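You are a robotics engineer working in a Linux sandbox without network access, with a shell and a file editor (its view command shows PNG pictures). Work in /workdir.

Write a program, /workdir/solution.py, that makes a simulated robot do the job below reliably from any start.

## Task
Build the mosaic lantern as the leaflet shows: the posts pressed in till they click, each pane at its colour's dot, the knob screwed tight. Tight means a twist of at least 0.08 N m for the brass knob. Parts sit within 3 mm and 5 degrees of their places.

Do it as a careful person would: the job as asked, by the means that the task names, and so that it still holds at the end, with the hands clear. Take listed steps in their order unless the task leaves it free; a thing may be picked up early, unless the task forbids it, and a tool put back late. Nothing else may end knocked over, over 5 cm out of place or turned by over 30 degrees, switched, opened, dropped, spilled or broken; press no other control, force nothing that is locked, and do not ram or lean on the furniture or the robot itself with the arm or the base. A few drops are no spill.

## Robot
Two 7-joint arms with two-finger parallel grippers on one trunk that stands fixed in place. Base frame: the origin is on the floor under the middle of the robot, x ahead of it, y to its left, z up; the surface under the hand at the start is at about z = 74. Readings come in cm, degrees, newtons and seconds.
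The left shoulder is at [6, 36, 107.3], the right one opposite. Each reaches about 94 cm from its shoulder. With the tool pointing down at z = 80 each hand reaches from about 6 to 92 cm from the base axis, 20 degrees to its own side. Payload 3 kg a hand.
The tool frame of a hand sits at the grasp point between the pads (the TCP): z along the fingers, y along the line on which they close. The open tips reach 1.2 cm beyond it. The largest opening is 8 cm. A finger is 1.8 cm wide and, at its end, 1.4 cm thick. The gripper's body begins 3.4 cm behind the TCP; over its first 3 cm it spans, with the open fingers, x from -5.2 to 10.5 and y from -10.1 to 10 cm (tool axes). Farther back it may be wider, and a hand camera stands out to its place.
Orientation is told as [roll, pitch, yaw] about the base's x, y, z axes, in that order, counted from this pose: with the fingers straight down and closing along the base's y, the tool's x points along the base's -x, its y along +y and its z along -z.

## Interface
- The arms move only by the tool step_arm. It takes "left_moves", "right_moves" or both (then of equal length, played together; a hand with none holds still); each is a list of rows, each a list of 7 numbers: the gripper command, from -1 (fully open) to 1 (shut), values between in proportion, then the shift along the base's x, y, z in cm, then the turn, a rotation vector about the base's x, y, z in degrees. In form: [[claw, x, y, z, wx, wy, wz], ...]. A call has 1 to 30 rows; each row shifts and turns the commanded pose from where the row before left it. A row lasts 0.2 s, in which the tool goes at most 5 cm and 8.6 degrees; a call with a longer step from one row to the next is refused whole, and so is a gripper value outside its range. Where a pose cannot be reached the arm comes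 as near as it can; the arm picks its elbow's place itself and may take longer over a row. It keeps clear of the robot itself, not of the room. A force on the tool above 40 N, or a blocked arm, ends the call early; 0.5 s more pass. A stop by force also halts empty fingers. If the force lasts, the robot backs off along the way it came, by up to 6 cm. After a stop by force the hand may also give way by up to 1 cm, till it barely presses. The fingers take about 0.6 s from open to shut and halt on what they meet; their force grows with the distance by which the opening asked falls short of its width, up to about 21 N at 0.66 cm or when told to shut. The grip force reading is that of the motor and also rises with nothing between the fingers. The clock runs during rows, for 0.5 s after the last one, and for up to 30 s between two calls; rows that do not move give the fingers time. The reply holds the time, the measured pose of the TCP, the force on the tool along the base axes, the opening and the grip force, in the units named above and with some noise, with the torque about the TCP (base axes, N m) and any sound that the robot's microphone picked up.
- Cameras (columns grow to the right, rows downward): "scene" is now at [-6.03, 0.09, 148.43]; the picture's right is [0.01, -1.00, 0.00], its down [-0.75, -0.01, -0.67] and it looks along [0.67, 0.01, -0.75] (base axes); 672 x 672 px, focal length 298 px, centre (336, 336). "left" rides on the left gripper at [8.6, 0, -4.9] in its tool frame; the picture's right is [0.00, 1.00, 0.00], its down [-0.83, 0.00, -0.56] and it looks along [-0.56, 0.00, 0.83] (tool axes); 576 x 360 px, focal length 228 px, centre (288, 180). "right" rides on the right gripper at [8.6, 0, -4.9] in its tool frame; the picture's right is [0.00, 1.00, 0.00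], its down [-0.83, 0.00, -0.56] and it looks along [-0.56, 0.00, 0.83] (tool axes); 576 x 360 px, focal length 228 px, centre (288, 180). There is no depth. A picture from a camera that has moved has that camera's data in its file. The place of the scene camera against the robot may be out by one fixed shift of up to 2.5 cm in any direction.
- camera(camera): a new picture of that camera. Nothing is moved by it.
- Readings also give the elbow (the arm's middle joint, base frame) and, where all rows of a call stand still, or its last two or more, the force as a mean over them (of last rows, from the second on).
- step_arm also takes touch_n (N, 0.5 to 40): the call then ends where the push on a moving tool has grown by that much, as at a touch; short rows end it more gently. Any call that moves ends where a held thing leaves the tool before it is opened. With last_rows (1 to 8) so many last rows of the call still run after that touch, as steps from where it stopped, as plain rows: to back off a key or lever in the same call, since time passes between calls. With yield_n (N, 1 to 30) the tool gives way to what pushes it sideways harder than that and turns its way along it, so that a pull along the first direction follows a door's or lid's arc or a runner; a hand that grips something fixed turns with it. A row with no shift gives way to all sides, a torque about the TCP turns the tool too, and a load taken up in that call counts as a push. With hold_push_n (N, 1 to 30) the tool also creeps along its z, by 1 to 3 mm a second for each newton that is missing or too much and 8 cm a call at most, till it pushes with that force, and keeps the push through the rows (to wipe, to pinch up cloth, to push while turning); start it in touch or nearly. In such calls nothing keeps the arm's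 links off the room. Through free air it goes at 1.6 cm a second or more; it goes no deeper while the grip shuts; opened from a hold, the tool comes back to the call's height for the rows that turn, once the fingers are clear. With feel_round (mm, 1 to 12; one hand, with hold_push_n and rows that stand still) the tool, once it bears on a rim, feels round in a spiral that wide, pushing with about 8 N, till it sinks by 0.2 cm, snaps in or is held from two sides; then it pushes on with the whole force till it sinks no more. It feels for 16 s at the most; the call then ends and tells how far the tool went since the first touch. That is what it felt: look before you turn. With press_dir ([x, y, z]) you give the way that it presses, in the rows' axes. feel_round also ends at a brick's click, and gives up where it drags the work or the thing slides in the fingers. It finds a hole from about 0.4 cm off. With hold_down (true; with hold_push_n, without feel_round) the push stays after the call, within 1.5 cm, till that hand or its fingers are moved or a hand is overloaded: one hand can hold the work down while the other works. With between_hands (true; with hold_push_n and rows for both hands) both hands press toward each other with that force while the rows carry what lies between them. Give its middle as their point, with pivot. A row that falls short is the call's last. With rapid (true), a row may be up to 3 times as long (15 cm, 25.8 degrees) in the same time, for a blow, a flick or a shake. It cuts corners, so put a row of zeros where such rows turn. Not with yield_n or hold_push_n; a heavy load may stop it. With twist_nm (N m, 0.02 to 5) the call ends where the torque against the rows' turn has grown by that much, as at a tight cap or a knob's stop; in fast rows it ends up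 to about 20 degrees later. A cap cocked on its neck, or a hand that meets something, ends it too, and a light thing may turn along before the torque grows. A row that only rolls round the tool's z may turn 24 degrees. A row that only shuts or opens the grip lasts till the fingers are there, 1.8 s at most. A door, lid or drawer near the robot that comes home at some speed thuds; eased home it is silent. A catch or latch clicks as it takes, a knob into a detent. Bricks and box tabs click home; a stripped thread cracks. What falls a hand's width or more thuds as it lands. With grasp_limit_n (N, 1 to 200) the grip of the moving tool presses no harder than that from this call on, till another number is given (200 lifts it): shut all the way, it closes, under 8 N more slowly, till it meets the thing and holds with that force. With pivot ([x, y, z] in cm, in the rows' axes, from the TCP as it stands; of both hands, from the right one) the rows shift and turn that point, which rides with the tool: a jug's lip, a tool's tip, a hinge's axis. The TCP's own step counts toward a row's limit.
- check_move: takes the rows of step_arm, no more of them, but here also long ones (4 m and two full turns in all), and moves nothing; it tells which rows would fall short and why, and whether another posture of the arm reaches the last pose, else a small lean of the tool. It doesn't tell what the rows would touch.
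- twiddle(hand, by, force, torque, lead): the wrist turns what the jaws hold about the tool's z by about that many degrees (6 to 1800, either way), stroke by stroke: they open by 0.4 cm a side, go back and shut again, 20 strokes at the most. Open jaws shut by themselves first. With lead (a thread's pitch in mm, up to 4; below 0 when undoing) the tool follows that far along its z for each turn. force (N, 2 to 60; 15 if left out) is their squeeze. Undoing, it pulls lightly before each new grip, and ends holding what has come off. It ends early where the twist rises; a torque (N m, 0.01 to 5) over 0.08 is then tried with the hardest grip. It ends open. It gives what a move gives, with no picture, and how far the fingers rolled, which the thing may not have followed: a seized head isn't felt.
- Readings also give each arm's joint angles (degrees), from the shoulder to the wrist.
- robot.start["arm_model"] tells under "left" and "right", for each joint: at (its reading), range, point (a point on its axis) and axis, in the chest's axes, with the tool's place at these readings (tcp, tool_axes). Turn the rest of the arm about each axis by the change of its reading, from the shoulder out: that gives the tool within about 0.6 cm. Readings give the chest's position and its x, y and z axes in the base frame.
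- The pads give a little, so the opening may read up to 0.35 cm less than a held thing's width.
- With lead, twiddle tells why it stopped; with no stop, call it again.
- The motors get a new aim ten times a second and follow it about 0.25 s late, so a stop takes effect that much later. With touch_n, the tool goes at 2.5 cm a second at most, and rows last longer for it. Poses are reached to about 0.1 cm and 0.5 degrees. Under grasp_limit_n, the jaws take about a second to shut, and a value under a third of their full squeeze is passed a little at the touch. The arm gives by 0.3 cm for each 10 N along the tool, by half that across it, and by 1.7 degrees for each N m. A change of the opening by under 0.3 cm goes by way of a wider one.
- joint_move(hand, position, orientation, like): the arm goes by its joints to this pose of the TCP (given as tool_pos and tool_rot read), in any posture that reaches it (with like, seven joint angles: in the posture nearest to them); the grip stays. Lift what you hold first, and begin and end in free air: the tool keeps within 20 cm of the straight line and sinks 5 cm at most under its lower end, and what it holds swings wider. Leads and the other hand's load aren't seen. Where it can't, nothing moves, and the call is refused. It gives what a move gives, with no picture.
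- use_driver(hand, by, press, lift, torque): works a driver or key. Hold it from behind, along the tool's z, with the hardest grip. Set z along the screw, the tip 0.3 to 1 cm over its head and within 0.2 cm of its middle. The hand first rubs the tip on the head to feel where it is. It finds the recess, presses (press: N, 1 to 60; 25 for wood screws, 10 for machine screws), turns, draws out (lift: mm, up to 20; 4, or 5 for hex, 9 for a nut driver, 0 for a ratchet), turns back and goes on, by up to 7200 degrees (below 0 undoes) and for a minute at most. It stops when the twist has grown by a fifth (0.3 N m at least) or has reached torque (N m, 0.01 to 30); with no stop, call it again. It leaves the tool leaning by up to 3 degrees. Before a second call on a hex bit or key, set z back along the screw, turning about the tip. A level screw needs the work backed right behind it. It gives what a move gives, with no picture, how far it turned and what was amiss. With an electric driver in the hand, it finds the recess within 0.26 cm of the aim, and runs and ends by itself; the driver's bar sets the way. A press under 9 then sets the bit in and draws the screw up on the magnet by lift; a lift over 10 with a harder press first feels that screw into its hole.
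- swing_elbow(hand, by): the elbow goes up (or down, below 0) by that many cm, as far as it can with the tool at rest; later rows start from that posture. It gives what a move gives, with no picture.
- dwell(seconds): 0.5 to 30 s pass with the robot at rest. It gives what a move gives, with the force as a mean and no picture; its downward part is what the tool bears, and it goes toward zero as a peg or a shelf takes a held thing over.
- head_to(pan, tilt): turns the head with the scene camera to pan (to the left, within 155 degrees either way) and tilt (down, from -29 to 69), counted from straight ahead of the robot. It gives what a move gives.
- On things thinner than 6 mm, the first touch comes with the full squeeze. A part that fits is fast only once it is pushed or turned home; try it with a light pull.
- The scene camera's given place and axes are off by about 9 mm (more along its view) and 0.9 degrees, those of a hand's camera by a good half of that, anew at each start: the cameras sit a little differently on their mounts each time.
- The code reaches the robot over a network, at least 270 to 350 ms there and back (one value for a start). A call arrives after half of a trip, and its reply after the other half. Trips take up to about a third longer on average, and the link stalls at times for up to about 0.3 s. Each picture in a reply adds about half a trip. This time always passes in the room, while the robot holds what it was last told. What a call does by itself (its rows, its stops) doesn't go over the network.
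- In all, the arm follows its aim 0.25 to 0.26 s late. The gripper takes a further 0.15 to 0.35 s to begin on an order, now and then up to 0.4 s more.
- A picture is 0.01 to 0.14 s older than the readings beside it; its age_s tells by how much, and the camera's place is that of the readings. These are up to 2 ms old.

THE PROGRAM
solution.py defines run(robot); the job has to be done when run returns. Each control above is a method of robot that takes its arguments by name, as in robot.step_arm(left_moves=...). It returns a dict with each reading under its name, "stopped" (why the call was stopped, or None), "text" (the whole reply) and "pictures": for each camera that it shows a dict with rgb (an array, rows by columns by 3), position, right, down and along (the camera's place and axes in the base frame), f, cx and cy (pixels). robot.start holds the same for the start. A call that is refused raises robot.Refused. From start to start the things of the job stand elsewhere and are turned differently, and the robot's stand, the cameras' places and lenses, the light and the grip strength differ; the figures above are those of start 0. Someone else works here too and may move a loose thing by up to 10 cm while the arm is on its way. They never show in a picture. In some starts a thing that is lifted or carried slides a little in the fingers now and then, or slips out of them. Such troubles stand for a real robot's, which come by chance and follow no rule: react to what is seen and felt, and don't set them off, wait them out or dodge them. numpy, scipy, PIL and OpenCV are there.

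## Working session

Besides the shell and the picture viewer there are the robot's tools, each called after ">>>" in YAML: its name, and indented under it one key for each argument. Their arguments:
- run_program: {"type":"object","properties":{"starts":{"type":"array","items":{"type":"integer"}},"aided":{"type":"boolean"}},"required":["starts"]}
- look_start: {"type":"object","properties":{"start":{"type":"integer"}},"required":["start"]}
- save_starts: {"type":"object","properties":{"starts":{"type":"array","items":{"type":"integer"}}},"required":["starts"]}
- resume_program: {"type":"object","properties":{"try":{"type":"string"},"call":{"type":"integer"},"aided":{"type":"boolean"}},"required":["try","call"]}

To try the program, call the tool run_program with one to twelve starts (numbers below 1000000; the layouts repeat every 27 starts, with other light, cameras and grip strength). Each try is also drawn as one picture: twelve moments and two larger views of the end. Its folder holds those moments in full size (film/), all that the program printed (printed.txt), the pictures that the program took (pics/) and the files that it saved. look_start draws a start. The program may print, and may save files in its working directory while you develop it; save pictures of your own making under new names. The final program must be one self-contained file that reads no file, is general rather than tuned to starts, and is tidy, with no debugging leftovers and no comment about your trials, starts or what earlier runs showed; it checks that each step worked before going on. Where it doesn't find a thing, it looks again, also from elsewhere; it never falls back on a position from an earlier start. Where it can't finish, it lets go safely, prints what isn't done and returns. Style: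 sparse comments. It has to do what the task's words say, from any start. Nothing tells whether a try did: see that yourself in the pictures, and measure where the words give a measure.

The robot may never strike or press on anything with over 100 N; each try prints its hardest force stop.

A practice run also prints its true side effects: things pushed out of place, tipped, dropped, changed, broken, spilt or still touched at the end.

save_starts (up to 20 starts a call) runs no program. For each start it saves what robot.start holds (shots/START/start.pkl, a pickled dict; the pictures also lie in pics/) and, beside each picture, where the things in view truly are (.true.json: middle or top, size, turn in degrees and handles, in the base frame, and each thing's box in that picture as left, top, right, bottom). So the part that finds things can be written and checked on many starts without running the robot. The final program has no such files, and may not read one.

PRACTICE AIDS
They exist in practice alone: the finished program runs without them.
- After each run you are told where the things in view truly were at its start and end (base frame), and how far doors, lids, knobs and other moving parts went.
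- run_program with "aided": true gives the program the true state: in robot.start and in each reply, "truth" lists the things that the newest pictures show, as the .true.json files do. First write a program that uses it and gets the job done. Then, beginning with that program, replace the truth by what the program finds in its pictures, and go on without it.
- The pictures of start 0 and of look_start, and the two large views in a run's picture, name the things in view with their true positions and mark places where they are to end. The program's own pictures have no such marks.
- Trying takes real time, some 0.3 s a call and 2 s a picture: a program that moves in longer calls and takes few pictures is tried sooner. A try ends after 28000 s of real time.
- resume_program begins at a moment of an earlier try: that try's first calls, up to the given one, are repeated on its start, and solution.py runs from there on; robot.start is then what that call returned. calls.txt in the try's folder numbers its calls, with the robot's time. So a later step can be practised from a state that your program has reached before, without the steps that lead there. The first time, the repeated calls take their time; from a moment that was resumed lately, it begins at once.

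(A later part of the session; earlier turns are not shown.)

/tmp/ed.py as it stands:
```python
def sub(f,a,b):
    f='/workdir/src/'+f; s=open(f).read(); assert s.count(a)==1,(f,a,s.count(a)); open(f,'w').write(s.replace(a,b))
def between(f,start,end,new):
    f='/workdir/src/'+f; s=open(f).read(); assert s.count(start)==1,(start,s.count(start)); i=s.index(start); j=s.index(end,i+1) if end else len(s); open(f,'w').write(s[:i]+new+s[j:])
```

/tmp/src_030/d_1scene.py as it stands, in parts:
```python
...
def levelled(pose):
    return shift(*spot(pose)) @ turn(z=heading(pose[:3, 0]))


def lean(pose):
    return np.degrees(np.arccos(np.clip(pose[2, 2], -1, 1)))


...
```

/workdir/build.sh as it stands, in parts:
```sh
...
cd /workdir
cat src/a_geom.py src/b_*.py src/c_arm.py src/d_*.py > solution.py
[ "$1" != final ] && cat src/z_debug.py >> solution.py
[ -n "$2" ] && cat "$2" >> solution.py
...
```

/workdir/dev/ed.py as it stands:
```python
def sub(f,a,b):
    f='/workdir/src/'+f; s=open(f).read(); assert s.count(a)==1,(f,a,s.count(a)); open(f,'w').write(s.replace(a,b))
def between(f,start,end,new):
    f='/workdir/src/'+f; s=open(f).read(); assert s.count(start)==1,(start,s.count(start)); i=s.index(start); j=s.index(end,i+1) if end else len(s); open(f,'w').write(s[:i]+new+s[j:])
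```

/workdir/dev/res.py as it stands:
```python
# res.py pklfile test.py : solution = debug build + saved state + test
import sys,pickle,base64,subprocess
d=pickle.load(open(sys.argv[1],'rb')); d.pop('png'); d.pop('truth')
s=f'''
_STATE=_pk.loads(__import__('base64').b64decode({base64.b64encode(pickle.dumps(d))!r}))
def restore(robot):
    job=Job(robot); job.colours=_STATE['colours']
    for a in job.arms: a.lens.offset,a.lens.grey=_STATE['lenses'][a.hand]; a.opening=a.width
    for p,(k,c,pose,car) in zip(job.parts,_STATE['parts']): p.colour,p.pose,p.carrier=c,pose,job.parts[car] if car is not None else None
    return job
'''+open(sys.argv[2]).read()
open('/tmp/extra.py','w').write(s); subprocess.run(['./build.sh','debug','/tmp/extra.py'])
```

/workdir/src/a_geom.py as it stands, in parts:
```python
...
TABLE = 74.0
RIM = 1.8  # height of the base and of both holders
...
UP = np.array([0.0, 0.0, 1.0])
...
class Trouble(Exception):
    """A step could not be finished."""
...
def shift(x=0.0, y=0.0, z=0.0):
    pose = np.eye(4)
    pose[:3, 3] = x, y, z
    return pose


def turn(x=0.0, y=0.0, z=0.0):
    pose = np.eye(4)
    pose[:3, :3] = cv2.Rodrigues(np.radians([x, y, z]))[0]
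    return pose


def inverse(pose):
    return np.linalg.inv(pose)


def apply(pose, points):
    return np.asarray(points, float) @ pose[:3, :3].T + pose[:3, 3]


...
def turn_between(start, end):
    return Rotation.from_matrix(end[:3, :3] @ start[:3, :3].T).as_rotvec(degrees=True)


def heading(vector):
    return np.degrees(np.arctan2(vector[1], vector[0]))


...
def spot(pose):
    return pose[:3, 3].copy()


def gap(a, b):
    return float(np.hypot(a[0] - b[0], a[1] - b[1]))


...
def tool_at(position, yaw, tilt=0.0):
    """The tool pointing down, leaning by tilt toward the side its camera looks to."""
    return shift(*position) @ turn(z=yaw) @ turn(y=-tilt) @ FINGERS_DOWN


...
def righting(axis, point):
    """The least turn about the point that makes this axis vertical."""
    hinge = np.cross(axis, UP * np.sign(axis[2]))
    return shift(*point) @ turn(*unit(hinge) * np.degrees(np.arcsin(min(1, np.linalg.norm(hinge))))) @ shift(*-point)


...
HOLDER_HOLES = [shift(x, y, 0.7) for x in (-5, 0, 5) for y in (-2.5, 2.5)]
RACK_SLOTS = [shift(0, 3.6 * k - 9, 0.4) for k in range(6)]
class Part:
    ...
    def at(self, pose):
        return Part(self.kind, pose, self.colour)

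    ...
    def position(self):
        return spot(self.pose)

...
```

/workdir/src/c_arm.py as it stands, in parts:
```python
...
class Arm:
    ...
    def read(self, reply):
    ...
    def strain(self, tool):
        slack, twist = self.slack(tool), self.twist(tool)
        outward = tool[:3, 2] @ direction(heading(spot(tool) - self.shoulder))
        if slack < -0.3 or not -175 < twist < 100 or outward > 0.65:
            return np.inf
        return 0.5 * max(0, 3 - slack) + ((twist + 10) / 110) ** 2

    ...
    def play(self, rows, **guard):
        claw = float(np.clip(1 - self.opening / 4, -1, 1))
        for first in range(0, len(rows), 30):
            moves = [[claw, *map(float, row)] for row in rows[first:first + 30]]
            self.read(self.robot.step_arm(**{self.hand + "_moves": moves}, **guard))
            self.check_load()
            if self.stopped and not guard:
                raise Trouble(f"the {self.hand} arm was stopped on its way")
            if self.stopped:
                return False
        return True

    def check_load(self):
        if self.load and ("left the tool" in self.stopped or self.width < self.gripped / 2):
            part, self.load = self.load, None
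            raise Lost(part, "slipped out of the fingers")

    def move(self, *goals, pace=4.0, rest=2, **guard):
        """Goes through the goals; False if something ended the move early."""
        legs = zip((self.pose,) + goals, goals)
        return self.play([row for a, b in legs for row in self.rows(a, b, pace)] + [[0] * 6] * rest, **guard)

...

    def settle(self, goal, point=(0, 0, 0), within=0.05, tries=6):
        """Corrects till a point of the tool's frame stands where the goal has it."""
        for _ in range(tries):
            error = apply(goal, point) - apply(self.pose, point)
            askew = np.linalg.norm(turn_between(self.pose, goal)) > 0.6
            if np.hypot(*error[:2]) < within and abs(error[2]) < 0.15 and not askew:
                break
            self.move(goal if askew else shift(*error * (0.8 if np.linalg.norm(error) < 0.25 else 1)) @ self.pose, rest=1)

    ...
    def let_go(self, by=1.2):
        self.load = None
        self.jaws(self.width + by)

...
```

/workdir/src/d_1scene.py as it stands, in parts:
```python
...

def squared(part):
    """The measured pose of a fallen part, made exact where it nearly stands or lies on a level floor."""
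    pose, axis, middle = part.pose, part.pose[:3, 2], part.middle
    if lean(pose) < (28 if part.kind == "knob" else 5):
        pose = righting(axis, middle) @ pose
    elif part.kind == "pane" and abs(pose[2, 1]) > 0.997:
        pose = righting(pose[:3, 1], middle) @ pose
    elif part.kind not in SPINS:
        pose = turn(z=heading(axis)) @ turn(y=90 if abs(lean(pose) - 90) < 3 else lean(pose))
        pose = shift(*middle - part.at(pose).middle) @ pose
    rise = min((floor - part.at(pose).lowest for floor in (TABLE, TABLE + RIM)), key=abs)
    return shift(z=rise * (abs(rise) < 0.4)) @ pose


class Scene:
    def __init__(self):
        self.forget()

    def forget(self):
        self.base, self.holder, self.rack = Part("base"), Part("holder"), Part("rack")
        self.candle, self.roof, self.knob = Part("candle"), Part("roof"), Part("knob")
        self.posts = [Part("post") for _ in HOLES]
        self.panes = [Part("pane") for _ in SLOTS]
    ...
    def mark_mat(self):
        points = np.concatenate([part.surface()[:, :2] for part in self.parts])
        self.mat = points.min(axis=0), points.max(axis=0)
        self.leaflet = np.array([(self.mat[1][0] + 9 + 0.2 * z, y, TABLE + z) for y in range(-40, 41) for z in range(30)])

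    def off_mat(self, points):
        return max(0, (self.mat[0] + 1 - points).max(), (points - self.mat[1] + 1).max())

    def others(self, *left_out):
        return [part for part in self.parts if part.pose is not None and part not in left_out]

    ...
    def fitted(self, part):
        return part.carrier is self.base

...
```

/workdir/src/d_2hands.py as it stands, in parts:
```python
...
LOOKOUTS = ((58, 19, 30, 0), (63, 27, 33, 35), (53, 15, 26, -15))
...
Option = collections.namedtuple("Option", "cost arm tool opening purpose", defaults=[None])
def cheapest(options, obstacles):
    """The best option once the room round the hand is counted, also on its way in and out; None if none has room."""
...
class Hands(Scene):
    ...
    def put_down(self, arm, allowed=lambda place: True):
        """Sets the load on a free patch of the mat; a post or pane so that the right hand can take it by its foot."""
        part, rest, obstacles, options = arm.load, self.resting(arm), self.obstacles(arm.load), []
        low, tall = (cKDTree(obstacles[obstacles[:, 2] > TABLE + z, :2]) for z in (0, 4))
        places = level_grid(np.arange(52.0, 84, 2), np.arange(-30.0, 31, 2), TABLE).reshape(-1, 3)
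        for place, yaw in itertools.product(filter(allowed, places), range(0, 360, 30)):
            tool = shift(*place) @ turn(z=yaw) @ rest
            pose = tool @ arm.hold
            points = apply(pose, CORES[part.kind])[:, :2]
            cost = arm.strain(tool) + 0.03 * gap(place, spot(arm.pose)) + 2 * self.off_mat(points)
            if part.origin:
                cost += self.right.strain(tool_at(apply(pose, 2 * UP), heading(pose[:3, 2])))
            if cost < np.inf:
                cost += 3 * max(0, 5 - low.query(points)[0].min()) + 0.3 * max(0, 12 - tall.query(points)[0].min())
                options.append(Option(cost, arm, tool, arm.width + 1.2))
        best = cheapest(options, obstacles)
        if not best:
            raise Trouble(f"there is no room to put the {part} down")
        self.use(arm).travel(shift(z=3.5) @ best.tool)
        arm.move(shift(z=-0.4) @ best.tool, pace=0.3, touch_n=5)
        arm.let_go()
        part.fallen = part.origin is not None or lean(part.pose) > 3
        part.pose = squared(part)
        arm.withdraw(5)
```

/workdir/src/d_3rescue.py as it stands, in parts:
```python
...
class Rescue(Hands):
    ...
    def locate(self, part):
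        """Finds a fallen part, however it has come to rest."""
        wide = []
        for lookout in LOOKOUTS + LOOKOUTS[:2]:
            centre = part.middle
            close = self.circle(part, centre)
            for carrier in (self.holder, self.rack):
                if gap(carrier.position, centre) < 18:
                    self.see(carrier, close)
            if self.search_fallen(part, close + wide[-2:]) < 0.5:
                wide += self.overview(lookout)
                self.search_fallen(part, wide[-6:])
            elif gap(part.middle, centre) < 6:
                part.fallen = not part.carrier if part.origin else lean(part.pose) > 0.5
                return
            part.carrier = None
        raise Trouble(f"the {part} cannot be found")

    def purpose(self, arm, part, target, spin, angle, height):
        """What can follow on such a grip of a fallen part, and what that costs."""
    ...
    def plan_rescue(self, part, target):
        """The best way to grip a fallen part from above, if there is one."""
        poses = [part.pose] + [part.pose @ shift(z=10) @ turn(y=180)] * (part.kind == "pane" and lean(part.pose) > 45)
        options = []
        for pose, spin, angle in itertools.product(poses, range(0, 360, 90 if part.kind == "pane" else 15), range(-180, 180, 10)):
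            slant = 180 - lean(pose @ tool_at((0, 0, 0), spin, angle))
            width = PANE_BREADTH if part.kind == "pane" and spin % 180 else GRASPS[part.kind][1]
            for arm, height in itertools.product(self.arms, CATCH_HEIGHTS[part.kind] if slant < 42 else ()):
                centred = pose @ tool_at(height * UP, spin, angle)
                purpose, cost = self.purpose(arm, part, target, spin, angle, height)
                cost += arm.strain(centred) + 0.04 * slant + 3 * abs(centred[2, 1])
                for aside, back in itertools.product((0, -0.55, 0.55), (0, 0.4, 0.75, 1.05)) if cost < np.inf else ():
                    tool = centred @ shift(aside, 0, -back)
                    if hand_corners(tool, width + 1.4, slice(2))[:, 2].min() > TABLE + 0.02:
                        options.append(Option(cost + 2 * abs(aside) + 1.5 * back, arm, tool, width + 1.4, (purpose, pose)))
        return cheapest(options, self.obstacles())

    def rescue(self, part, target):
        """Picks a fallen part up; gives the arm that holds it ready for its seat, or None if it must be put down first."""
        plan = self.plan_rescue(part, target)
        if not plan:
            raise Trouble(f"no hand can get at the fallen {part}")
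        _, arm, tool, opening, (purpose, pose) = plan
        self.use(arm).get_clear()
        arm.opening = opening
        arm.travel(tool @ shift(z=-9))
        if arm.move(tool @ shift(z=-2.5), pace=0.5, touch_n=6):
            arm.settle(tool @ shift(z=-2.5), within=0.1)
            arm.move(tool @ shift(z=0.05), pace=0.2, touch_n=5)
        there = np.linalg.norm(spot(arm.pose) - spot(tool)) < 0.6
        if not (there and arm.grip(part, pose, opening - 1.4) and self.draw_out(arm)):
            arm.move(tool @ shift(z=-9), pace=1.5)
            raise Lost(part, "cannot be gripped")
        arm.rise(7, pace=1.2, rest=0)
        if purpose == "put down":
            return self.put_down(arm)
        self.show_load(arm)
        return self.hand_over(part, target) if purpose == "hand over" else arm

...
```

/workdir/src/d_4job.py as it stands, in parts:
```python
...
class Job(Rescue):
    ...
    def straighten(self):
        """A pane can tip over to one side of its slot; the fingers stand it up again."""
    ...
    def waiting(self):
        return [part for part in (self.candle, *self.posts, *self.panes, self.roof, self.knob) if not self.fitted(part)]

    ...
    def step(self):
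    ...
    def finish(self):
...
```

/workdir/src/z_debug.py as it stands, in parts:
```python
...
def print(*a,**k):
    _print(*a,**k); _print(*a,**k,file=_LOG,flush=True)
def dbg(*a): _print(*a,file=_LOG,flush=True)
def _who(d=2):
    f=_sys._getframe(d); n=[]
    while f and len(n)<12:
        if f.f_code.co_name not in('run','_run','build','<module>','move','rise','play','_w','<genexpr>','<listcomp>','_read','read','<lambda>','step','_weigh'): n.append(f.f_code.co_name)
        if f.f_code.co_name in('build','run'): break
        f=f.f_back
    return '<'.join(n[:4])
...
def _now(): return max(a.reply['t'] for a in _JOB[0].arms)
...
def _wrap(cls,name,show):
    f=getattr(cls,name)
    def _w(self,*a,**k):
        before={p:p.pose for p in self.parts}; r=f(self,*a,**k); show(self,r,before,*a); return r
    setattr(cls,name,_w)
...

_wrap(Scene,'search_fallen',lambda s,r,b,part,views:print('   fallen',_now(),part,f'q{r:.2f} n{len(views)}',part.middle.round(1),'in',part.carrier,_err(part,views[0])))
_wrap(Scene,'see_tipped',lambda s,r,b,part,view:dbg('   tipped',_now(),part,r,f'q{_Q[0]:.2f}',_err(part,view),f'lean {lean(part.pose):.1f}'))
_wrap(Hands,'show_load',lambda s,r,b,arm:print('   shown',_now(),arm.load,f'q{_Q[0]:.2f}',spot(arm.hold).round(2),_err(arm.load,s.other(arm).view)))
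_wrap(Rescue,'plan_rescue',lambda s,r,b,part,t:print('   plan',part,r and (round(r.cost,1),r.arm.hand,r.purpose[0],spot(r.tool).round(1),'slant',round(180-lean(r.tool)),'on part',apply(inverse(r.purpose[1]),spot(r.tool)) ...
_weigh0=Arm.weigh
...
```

View /tmp/a.png

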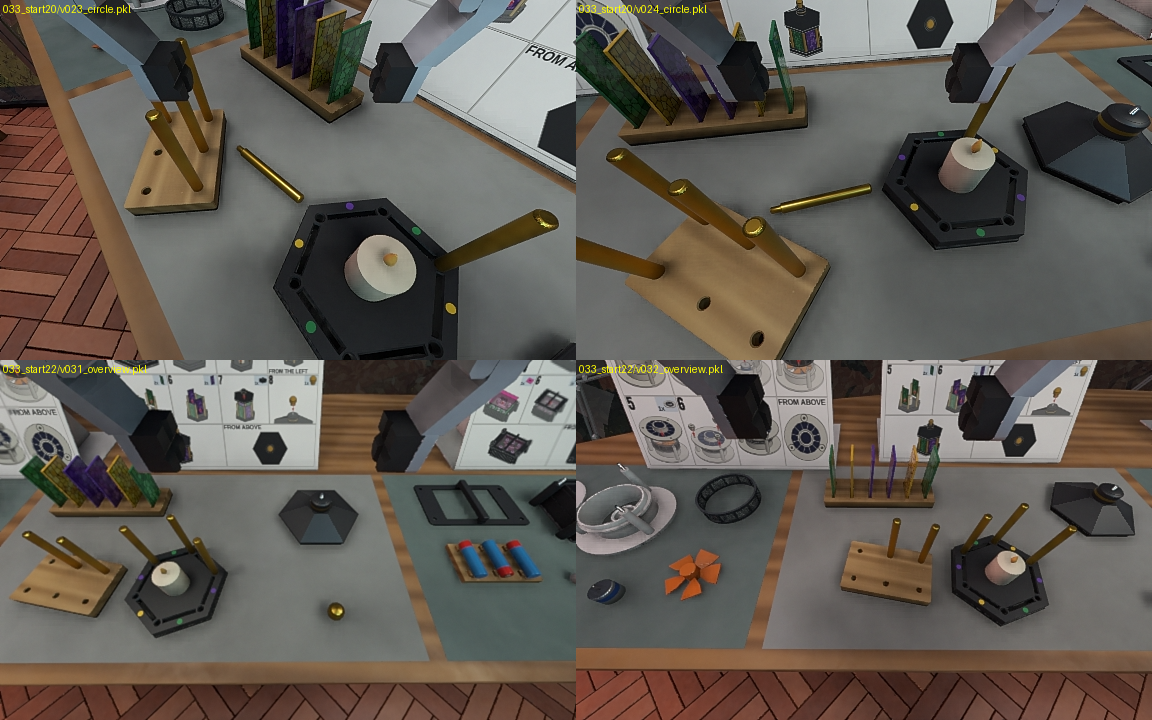

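```bash
cd /workdir; cat > /tmp/e5.py <<'PYEOF'
exec(open('/workdir/dev/ed.py').read())
sub('d_3rescue.py','''        poses = [part.pose] + [part.pose @ shift(z=10) @ turn(y=180)] * (part.kind == "pane" and lean(part.pose) > 45)
        options = []
''','''        poses, options = [part.pose], []
        if part.kind == "pane" and lean(part.pose) > 45:  # either end may be its foot
            poses.append(part.pose @ shift(z=part.height) @ turn(y=180))
''')
sub('d_3rescue.py','(0, 0.4, 0.75, 1.05)','(0, 0.4, 0.83, 1.13)')
sub('d_3rescue.py','> TABLE + 0.02','> TABLE + 0.1')
sub('d_3rescue.py','''            arm.move(tool @ shift(z=0.05), pace=0.2, touch_n=5)
''','''            if arm.move(tool, pace=0.25, touch_n=5):
                arm.settle(tool, within=0.15, depth=0.06, tries=4)
''')
sub('d_3rescue.py','''        for lookout in LOOKOUTS + LOOKOUTS[:2]:
''','''        for lookout, needed in zip(itertools.cycle(LOOKOUTS), (0.5, 0.47, 0.44, 0.41, 0.38)):
''')
sub('d_3rescue.py','wide[-2:]) < 0.5:','wide[-2:]) < needed:')
sub('c_arm.py','within=0.05, tries=6):','within=0.05, depth=0.15, tries=6):')
sub('c_arm.py','abs(error[2]) < 0.15','abs(error[2]) < depth')
sub('c_arm.py','''            part, self.load = self.load, None
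            raise Lost''','''            part = self.load
            self.let_go(self.gripped)
            raise Lost''')
between('d_1scene.py','def squared(part)','class Scene:','''def squared(part):
    """The measured pose of a fallen part, made exact where it nearly stands, or lies on a level floor."""
    pose, axis, middle = part.pose, part.pose[:3, 2], part.middle
    standing = lean(pose) < (28 if part.kind == "knob" else 5)
    if standing:
        pose = level = righting(axis, middle) @ pose
    elif part.kind == "pane":
        level = righting(pose[:3, 1], middle) @ pose
    else:
        pose, level = (shift(*middle) @ turn(z=heading(axis)) @ turn(y=angle) @ shift(z=-part.height / 2)
                       for angle in (lean(pose), 90))
    rise = min((floor - part.at(level).lowest for floor in (TABLE, TABLE + RIM)), key=abs)
    nearly = np.linalg.norm(turn_between(pose, level)) < 12 and abs(rise) < 0.35
    return shift(z=rise) @ level if nearly else pose


''')
PYEOF
python /tmp/e5.py; grep -n "def let_go" -A4 src/c_arm.py; cat > dev/x_cont.py <<'EOF'
def run(robot):
    job=restore(robot); job.mark_mat(); job.mat=(np.array(_MAT[0]),np.array(_MAT[1]))
    for p in job.posts+job.panes:
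        c=job.holder if p.kind=='post' else job.rack; seats=HOLDER_HOLES if p.kind=='post' else RACK_SLOTS
        used=[q.position for q in job.parts if q.carrier is c]
        p.origin=(c,inverse(c.pose)@levelled(p.pose) if p.carrier is c else max(seats,key=lambda h:min([gap(spot(c.pose@h),u) for u in used]+[99])))
        if not p.carrier: p.fallen=True
    for p in (job.candle,job.knob,job.roof):
        if not p.carrier and (p.position[2]>TABLE+.3 or lean(p.pose)>1): p.fallen=True
    for _ in range(_STEPS):
        try: job.step()
        except Trouble as t:
            print('T',t)
            if isinstance(t,Lost): t.part.fallen,t.part.carrier=True,None
        if not any(p.fallen for p in job.parts) and not any(a.load for a in job.arms): break
    if any(map(job.fitted,job.panes)) and not job.fitted(job.roof): job.straighten()
    print(_now(),len(job.waiting())); job.finish()
EOF
tail -3 runs/033_start20/calls.txt; ls runs/033_start20/*.pkl | tail -1; tail -2 runs/033_start25/calls.txt;  ls runs/033_start25/*.pkl | tail -1
(echo "_MAT=((54,-22),(86,41));_STEPS=4"; cat dev/x_cont.py) > /tmp/t6.py; python dev/res.py $(ls runs/033_start20/*.pkl | tail -1) /tmp/t6.py
```

```text
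175:    def let_go(self, by=1.2):
176-        self.load = None
177-        self.jaws(self.width + by)
178-
179-    def ease_off(self, opening, wide):
334 740.4 s camera
335 744.5 s step_arm
336 745.0 s camera
runs/033_start20/v070_circle.pkl
274 621.0 s step_arm
275 621.3 s camera
runs/033_start25/v060_circle.pkl
1779 solution.py
```

```bash
cd /workdir; cat > /tmp/e6.py <<'PYEOF'
exec(open('/workdir/dev/ed.py').read())
sub('c_arm.py','''            if self.stopped and not guard:
''','''            if self.stopped and not guard and "left the tool" not in self.stopped:
''')
PYEOF
python /tmp/e6.py; python dev/res.py runs/033_start20/v070_circle.pkl /tmp/t6.py
```

```text
1779 solution.py
```

>>> resume_program:
  try: "033_start20"
  call: 336
  aided: true

```text
start 20: the program ran to its end; ended at 933 s after 71 calls; force stops 1, the hardest at 40 N; side effects: none; picture: runs/034_start20/film.png
truly, at the start (base frame, cm): lantern base middle [76.4, 8.7, 74.9], turned -90.0 degrees; pillar candle middle [56.3, 5.6, 77.3], turned -152.0 degrees; lantern roof middle [70.7, -14.0, 77.2], turned 46.0 degrees; yellow mosaic pane middle [82.9, 35.4, 79.4], turned 0.0 degrees; green mosaic pane middle [82.9, 39.0, 79.4], turned 0.0 degrees; purple mosaic pane middle [82.9, 31.8, 79.4], turned 0.0 degrees; yellow mosaic pane middle [82.9, 24.6, 79.4], turned 0.0 degrees; green mosaic pane middle [82.9, 21.0, 79.4], turned 0.0 degrees; purple mosaic pane middle [82.9, 28.2, 79.4], turned 0.0 degrees; brass knob middle [57.3, -12.8, 75.3], turned -13.0 degrees; brass post middle [63.0, 31.2, 79.8], turned -125.0 degrees; brass post middle [60.2, 27.1, 79.8], turned -125.0 degrees; brass post middle [57.4, 22.9, 79.8], turned -125.0 degrees;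 brass post middle [67.2, 28.3, 79.8], turned -125.0 degrees; brass post middle [64.3, 24.2, 79.8], turned -125.0 degrees; brass post middle [61.5, 20.1, 79.8], turned -125.0 degrees
truly, at the end (base frame, cm): lantern base middle [68.3, 4.0, 74.9], turned -93.0 degrees; pillar candle middle [68.2, 4.0, 77.9], turned -150.0 degrees; lantern roof middle [70.7, -14.0, 77.2], turned 46.0 degrees; yellow mosaic pane middle [70.6, -0.6, 79.6], turned 27.0 degrees; green mosaic pane middle [73.4, 3.8, 79.6], turned 88.0 degrees; purple mosaic pane middle [82.9, 31.8, 79.4], turned 0.0 degrees; yellow mosaic pane middle [65.9, 8.6, 79.6], turned 27.0 degrees; green mosaic pane middle [82.9, 21.0, 79.4], turned 0.0 degrees; purple mosaic pane middle [82.9, 28.4, 79.4], turned 0.0 degrees; brass knob middle [57.3, -12.8, 75.3], turned -13.0 degrees; brass post middle [68.0, -2.0, 79.9], turned -123.0 degrees; brass post middle [73.6, 6.8, 79.9], turned 20.0 degrees; brass post middle [73.3, 0.8, 79.9], turned -167.0 degrees; brass post middle [63.2, 7.2, 79.9], turned -138.0 degrees; brass post middle [62.9, 1.2, 79.9], turned -138.0 degrees; brass post middle [68.6, 10.0, 79.9], turned -153.0 degrees
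   fallen 766.0 green pane q0.87 n4 [73.  16.6 74.2] in None ERR [-0.03 -0.03  0.  ] tilt 90.0/90
   plan green pane (np.float64(12.2), 'left', 'put down', array([75.9, 17.3, 75.3]), 'slant', 0, 'on part', array([-0. ,  1.1,  2. ]))
   plan green pane (np.float64(12.2), 'left', 'put down', array([75.9, 17.3, 75.3]), 'slant', 0, 'on part', array([-0. ,  1.1,  2. ]))
   fallen 834.5 green pane q0.77 n4 [54.  -0.9 74.2] in None ERR [ 0.06 -0.03  0.  ] tilt 90.0/90
   plan green pane (np.float64(4.9), 'right', 'hand over', array([54. , -3.9, 75.3]), 'slant', 0, 'on part', array([0. , 1.1, 2. ]))
   plan green pane (np.float64(4.9), 'right', 'hand over', array([54. , -3.9, 75.3]), 'slant', 0, 'on part', array([0. , 1.1, 2. ]))
   shown 874.5 green pane q0.86 [2.08 0.   1.1 ] ERR [-0.04 -0.   -0.02] tilt 0.2/0
925.9 5
```

```bash
cd /workdir; cat > /tmp/e7.py <<'PYEOF'
exec(open('/workdir/dev/ed.py').read())
between('d_2hands.py','''            cost = arm.strain(tool) + 0.03 * gap(place''','''        best = cheapest(options, obstacles)
        if not best:
            raise Trouble(f"there is no room''','''            room, headroom = (tree.query(points)[0].min() for tree in (low, tall))
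            if room > 2 and self.on_mat(points):
                cost = arm.strain(tool) + 0.03 * gap(place, spot(arm.pose)) + 2 * max(0, 5 - room) + 0.3 * max(0, 12 - headroom)
                if part.origin:
                    cost += min(20, self.right.strain(tool_at(apply(pose, 2 * UP), heading(pose[:3, 2]))))
                options.append(Option(cost, arm, tool, arm.width + 1.2))
''')
between('d_1scene.py','    def off_mat(','    def others(','''    def on_mat(self, points):
        return (points > self.mat[0]).all() and (points < self.mat[1]).all()

''')
sub('z_debug.py',"lambda s,r,b,part,t:print('   plan'","lambda s,r,b,part,t:(print if _who(3).startswith('rescue') else dbg)('   plan'")
sub('z_debug.py',"r and (round(r.cost,1),r.arm.hand,r.purpose[0],spot(r.tool).round(1),'slant',round(180-lean(r.tool)),'on part',apply(inverse(r.purpose[1]),spot(r.tool)).round(1))","r and f'{r.cost:.1f} {r.arm.hand} {r.purpose[0]} slant {180-lean(r.tool):.0f} at {apply(inverse(r.purpose[1]),spot(r.tool)).round(1)}'")
sub('z_debug.py',"lambda s,r,b,part,views:print('   fallen'","lambda s,r,b,part,views:dbg('   fallen'")
open('/workdir/src/z_debug.py','a').write('''_wrap(Rescue,'locate',lambda s,r,b,part:print('   located',_now(),part,part.middle.round(1),f'lean {lean(part.pose):.0f}','in',part.carrier))
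''')
PYEOF
python /tmp/e7.py; ./build.sh debug dev/x_job.py
```

```text
1785 solution.py
```

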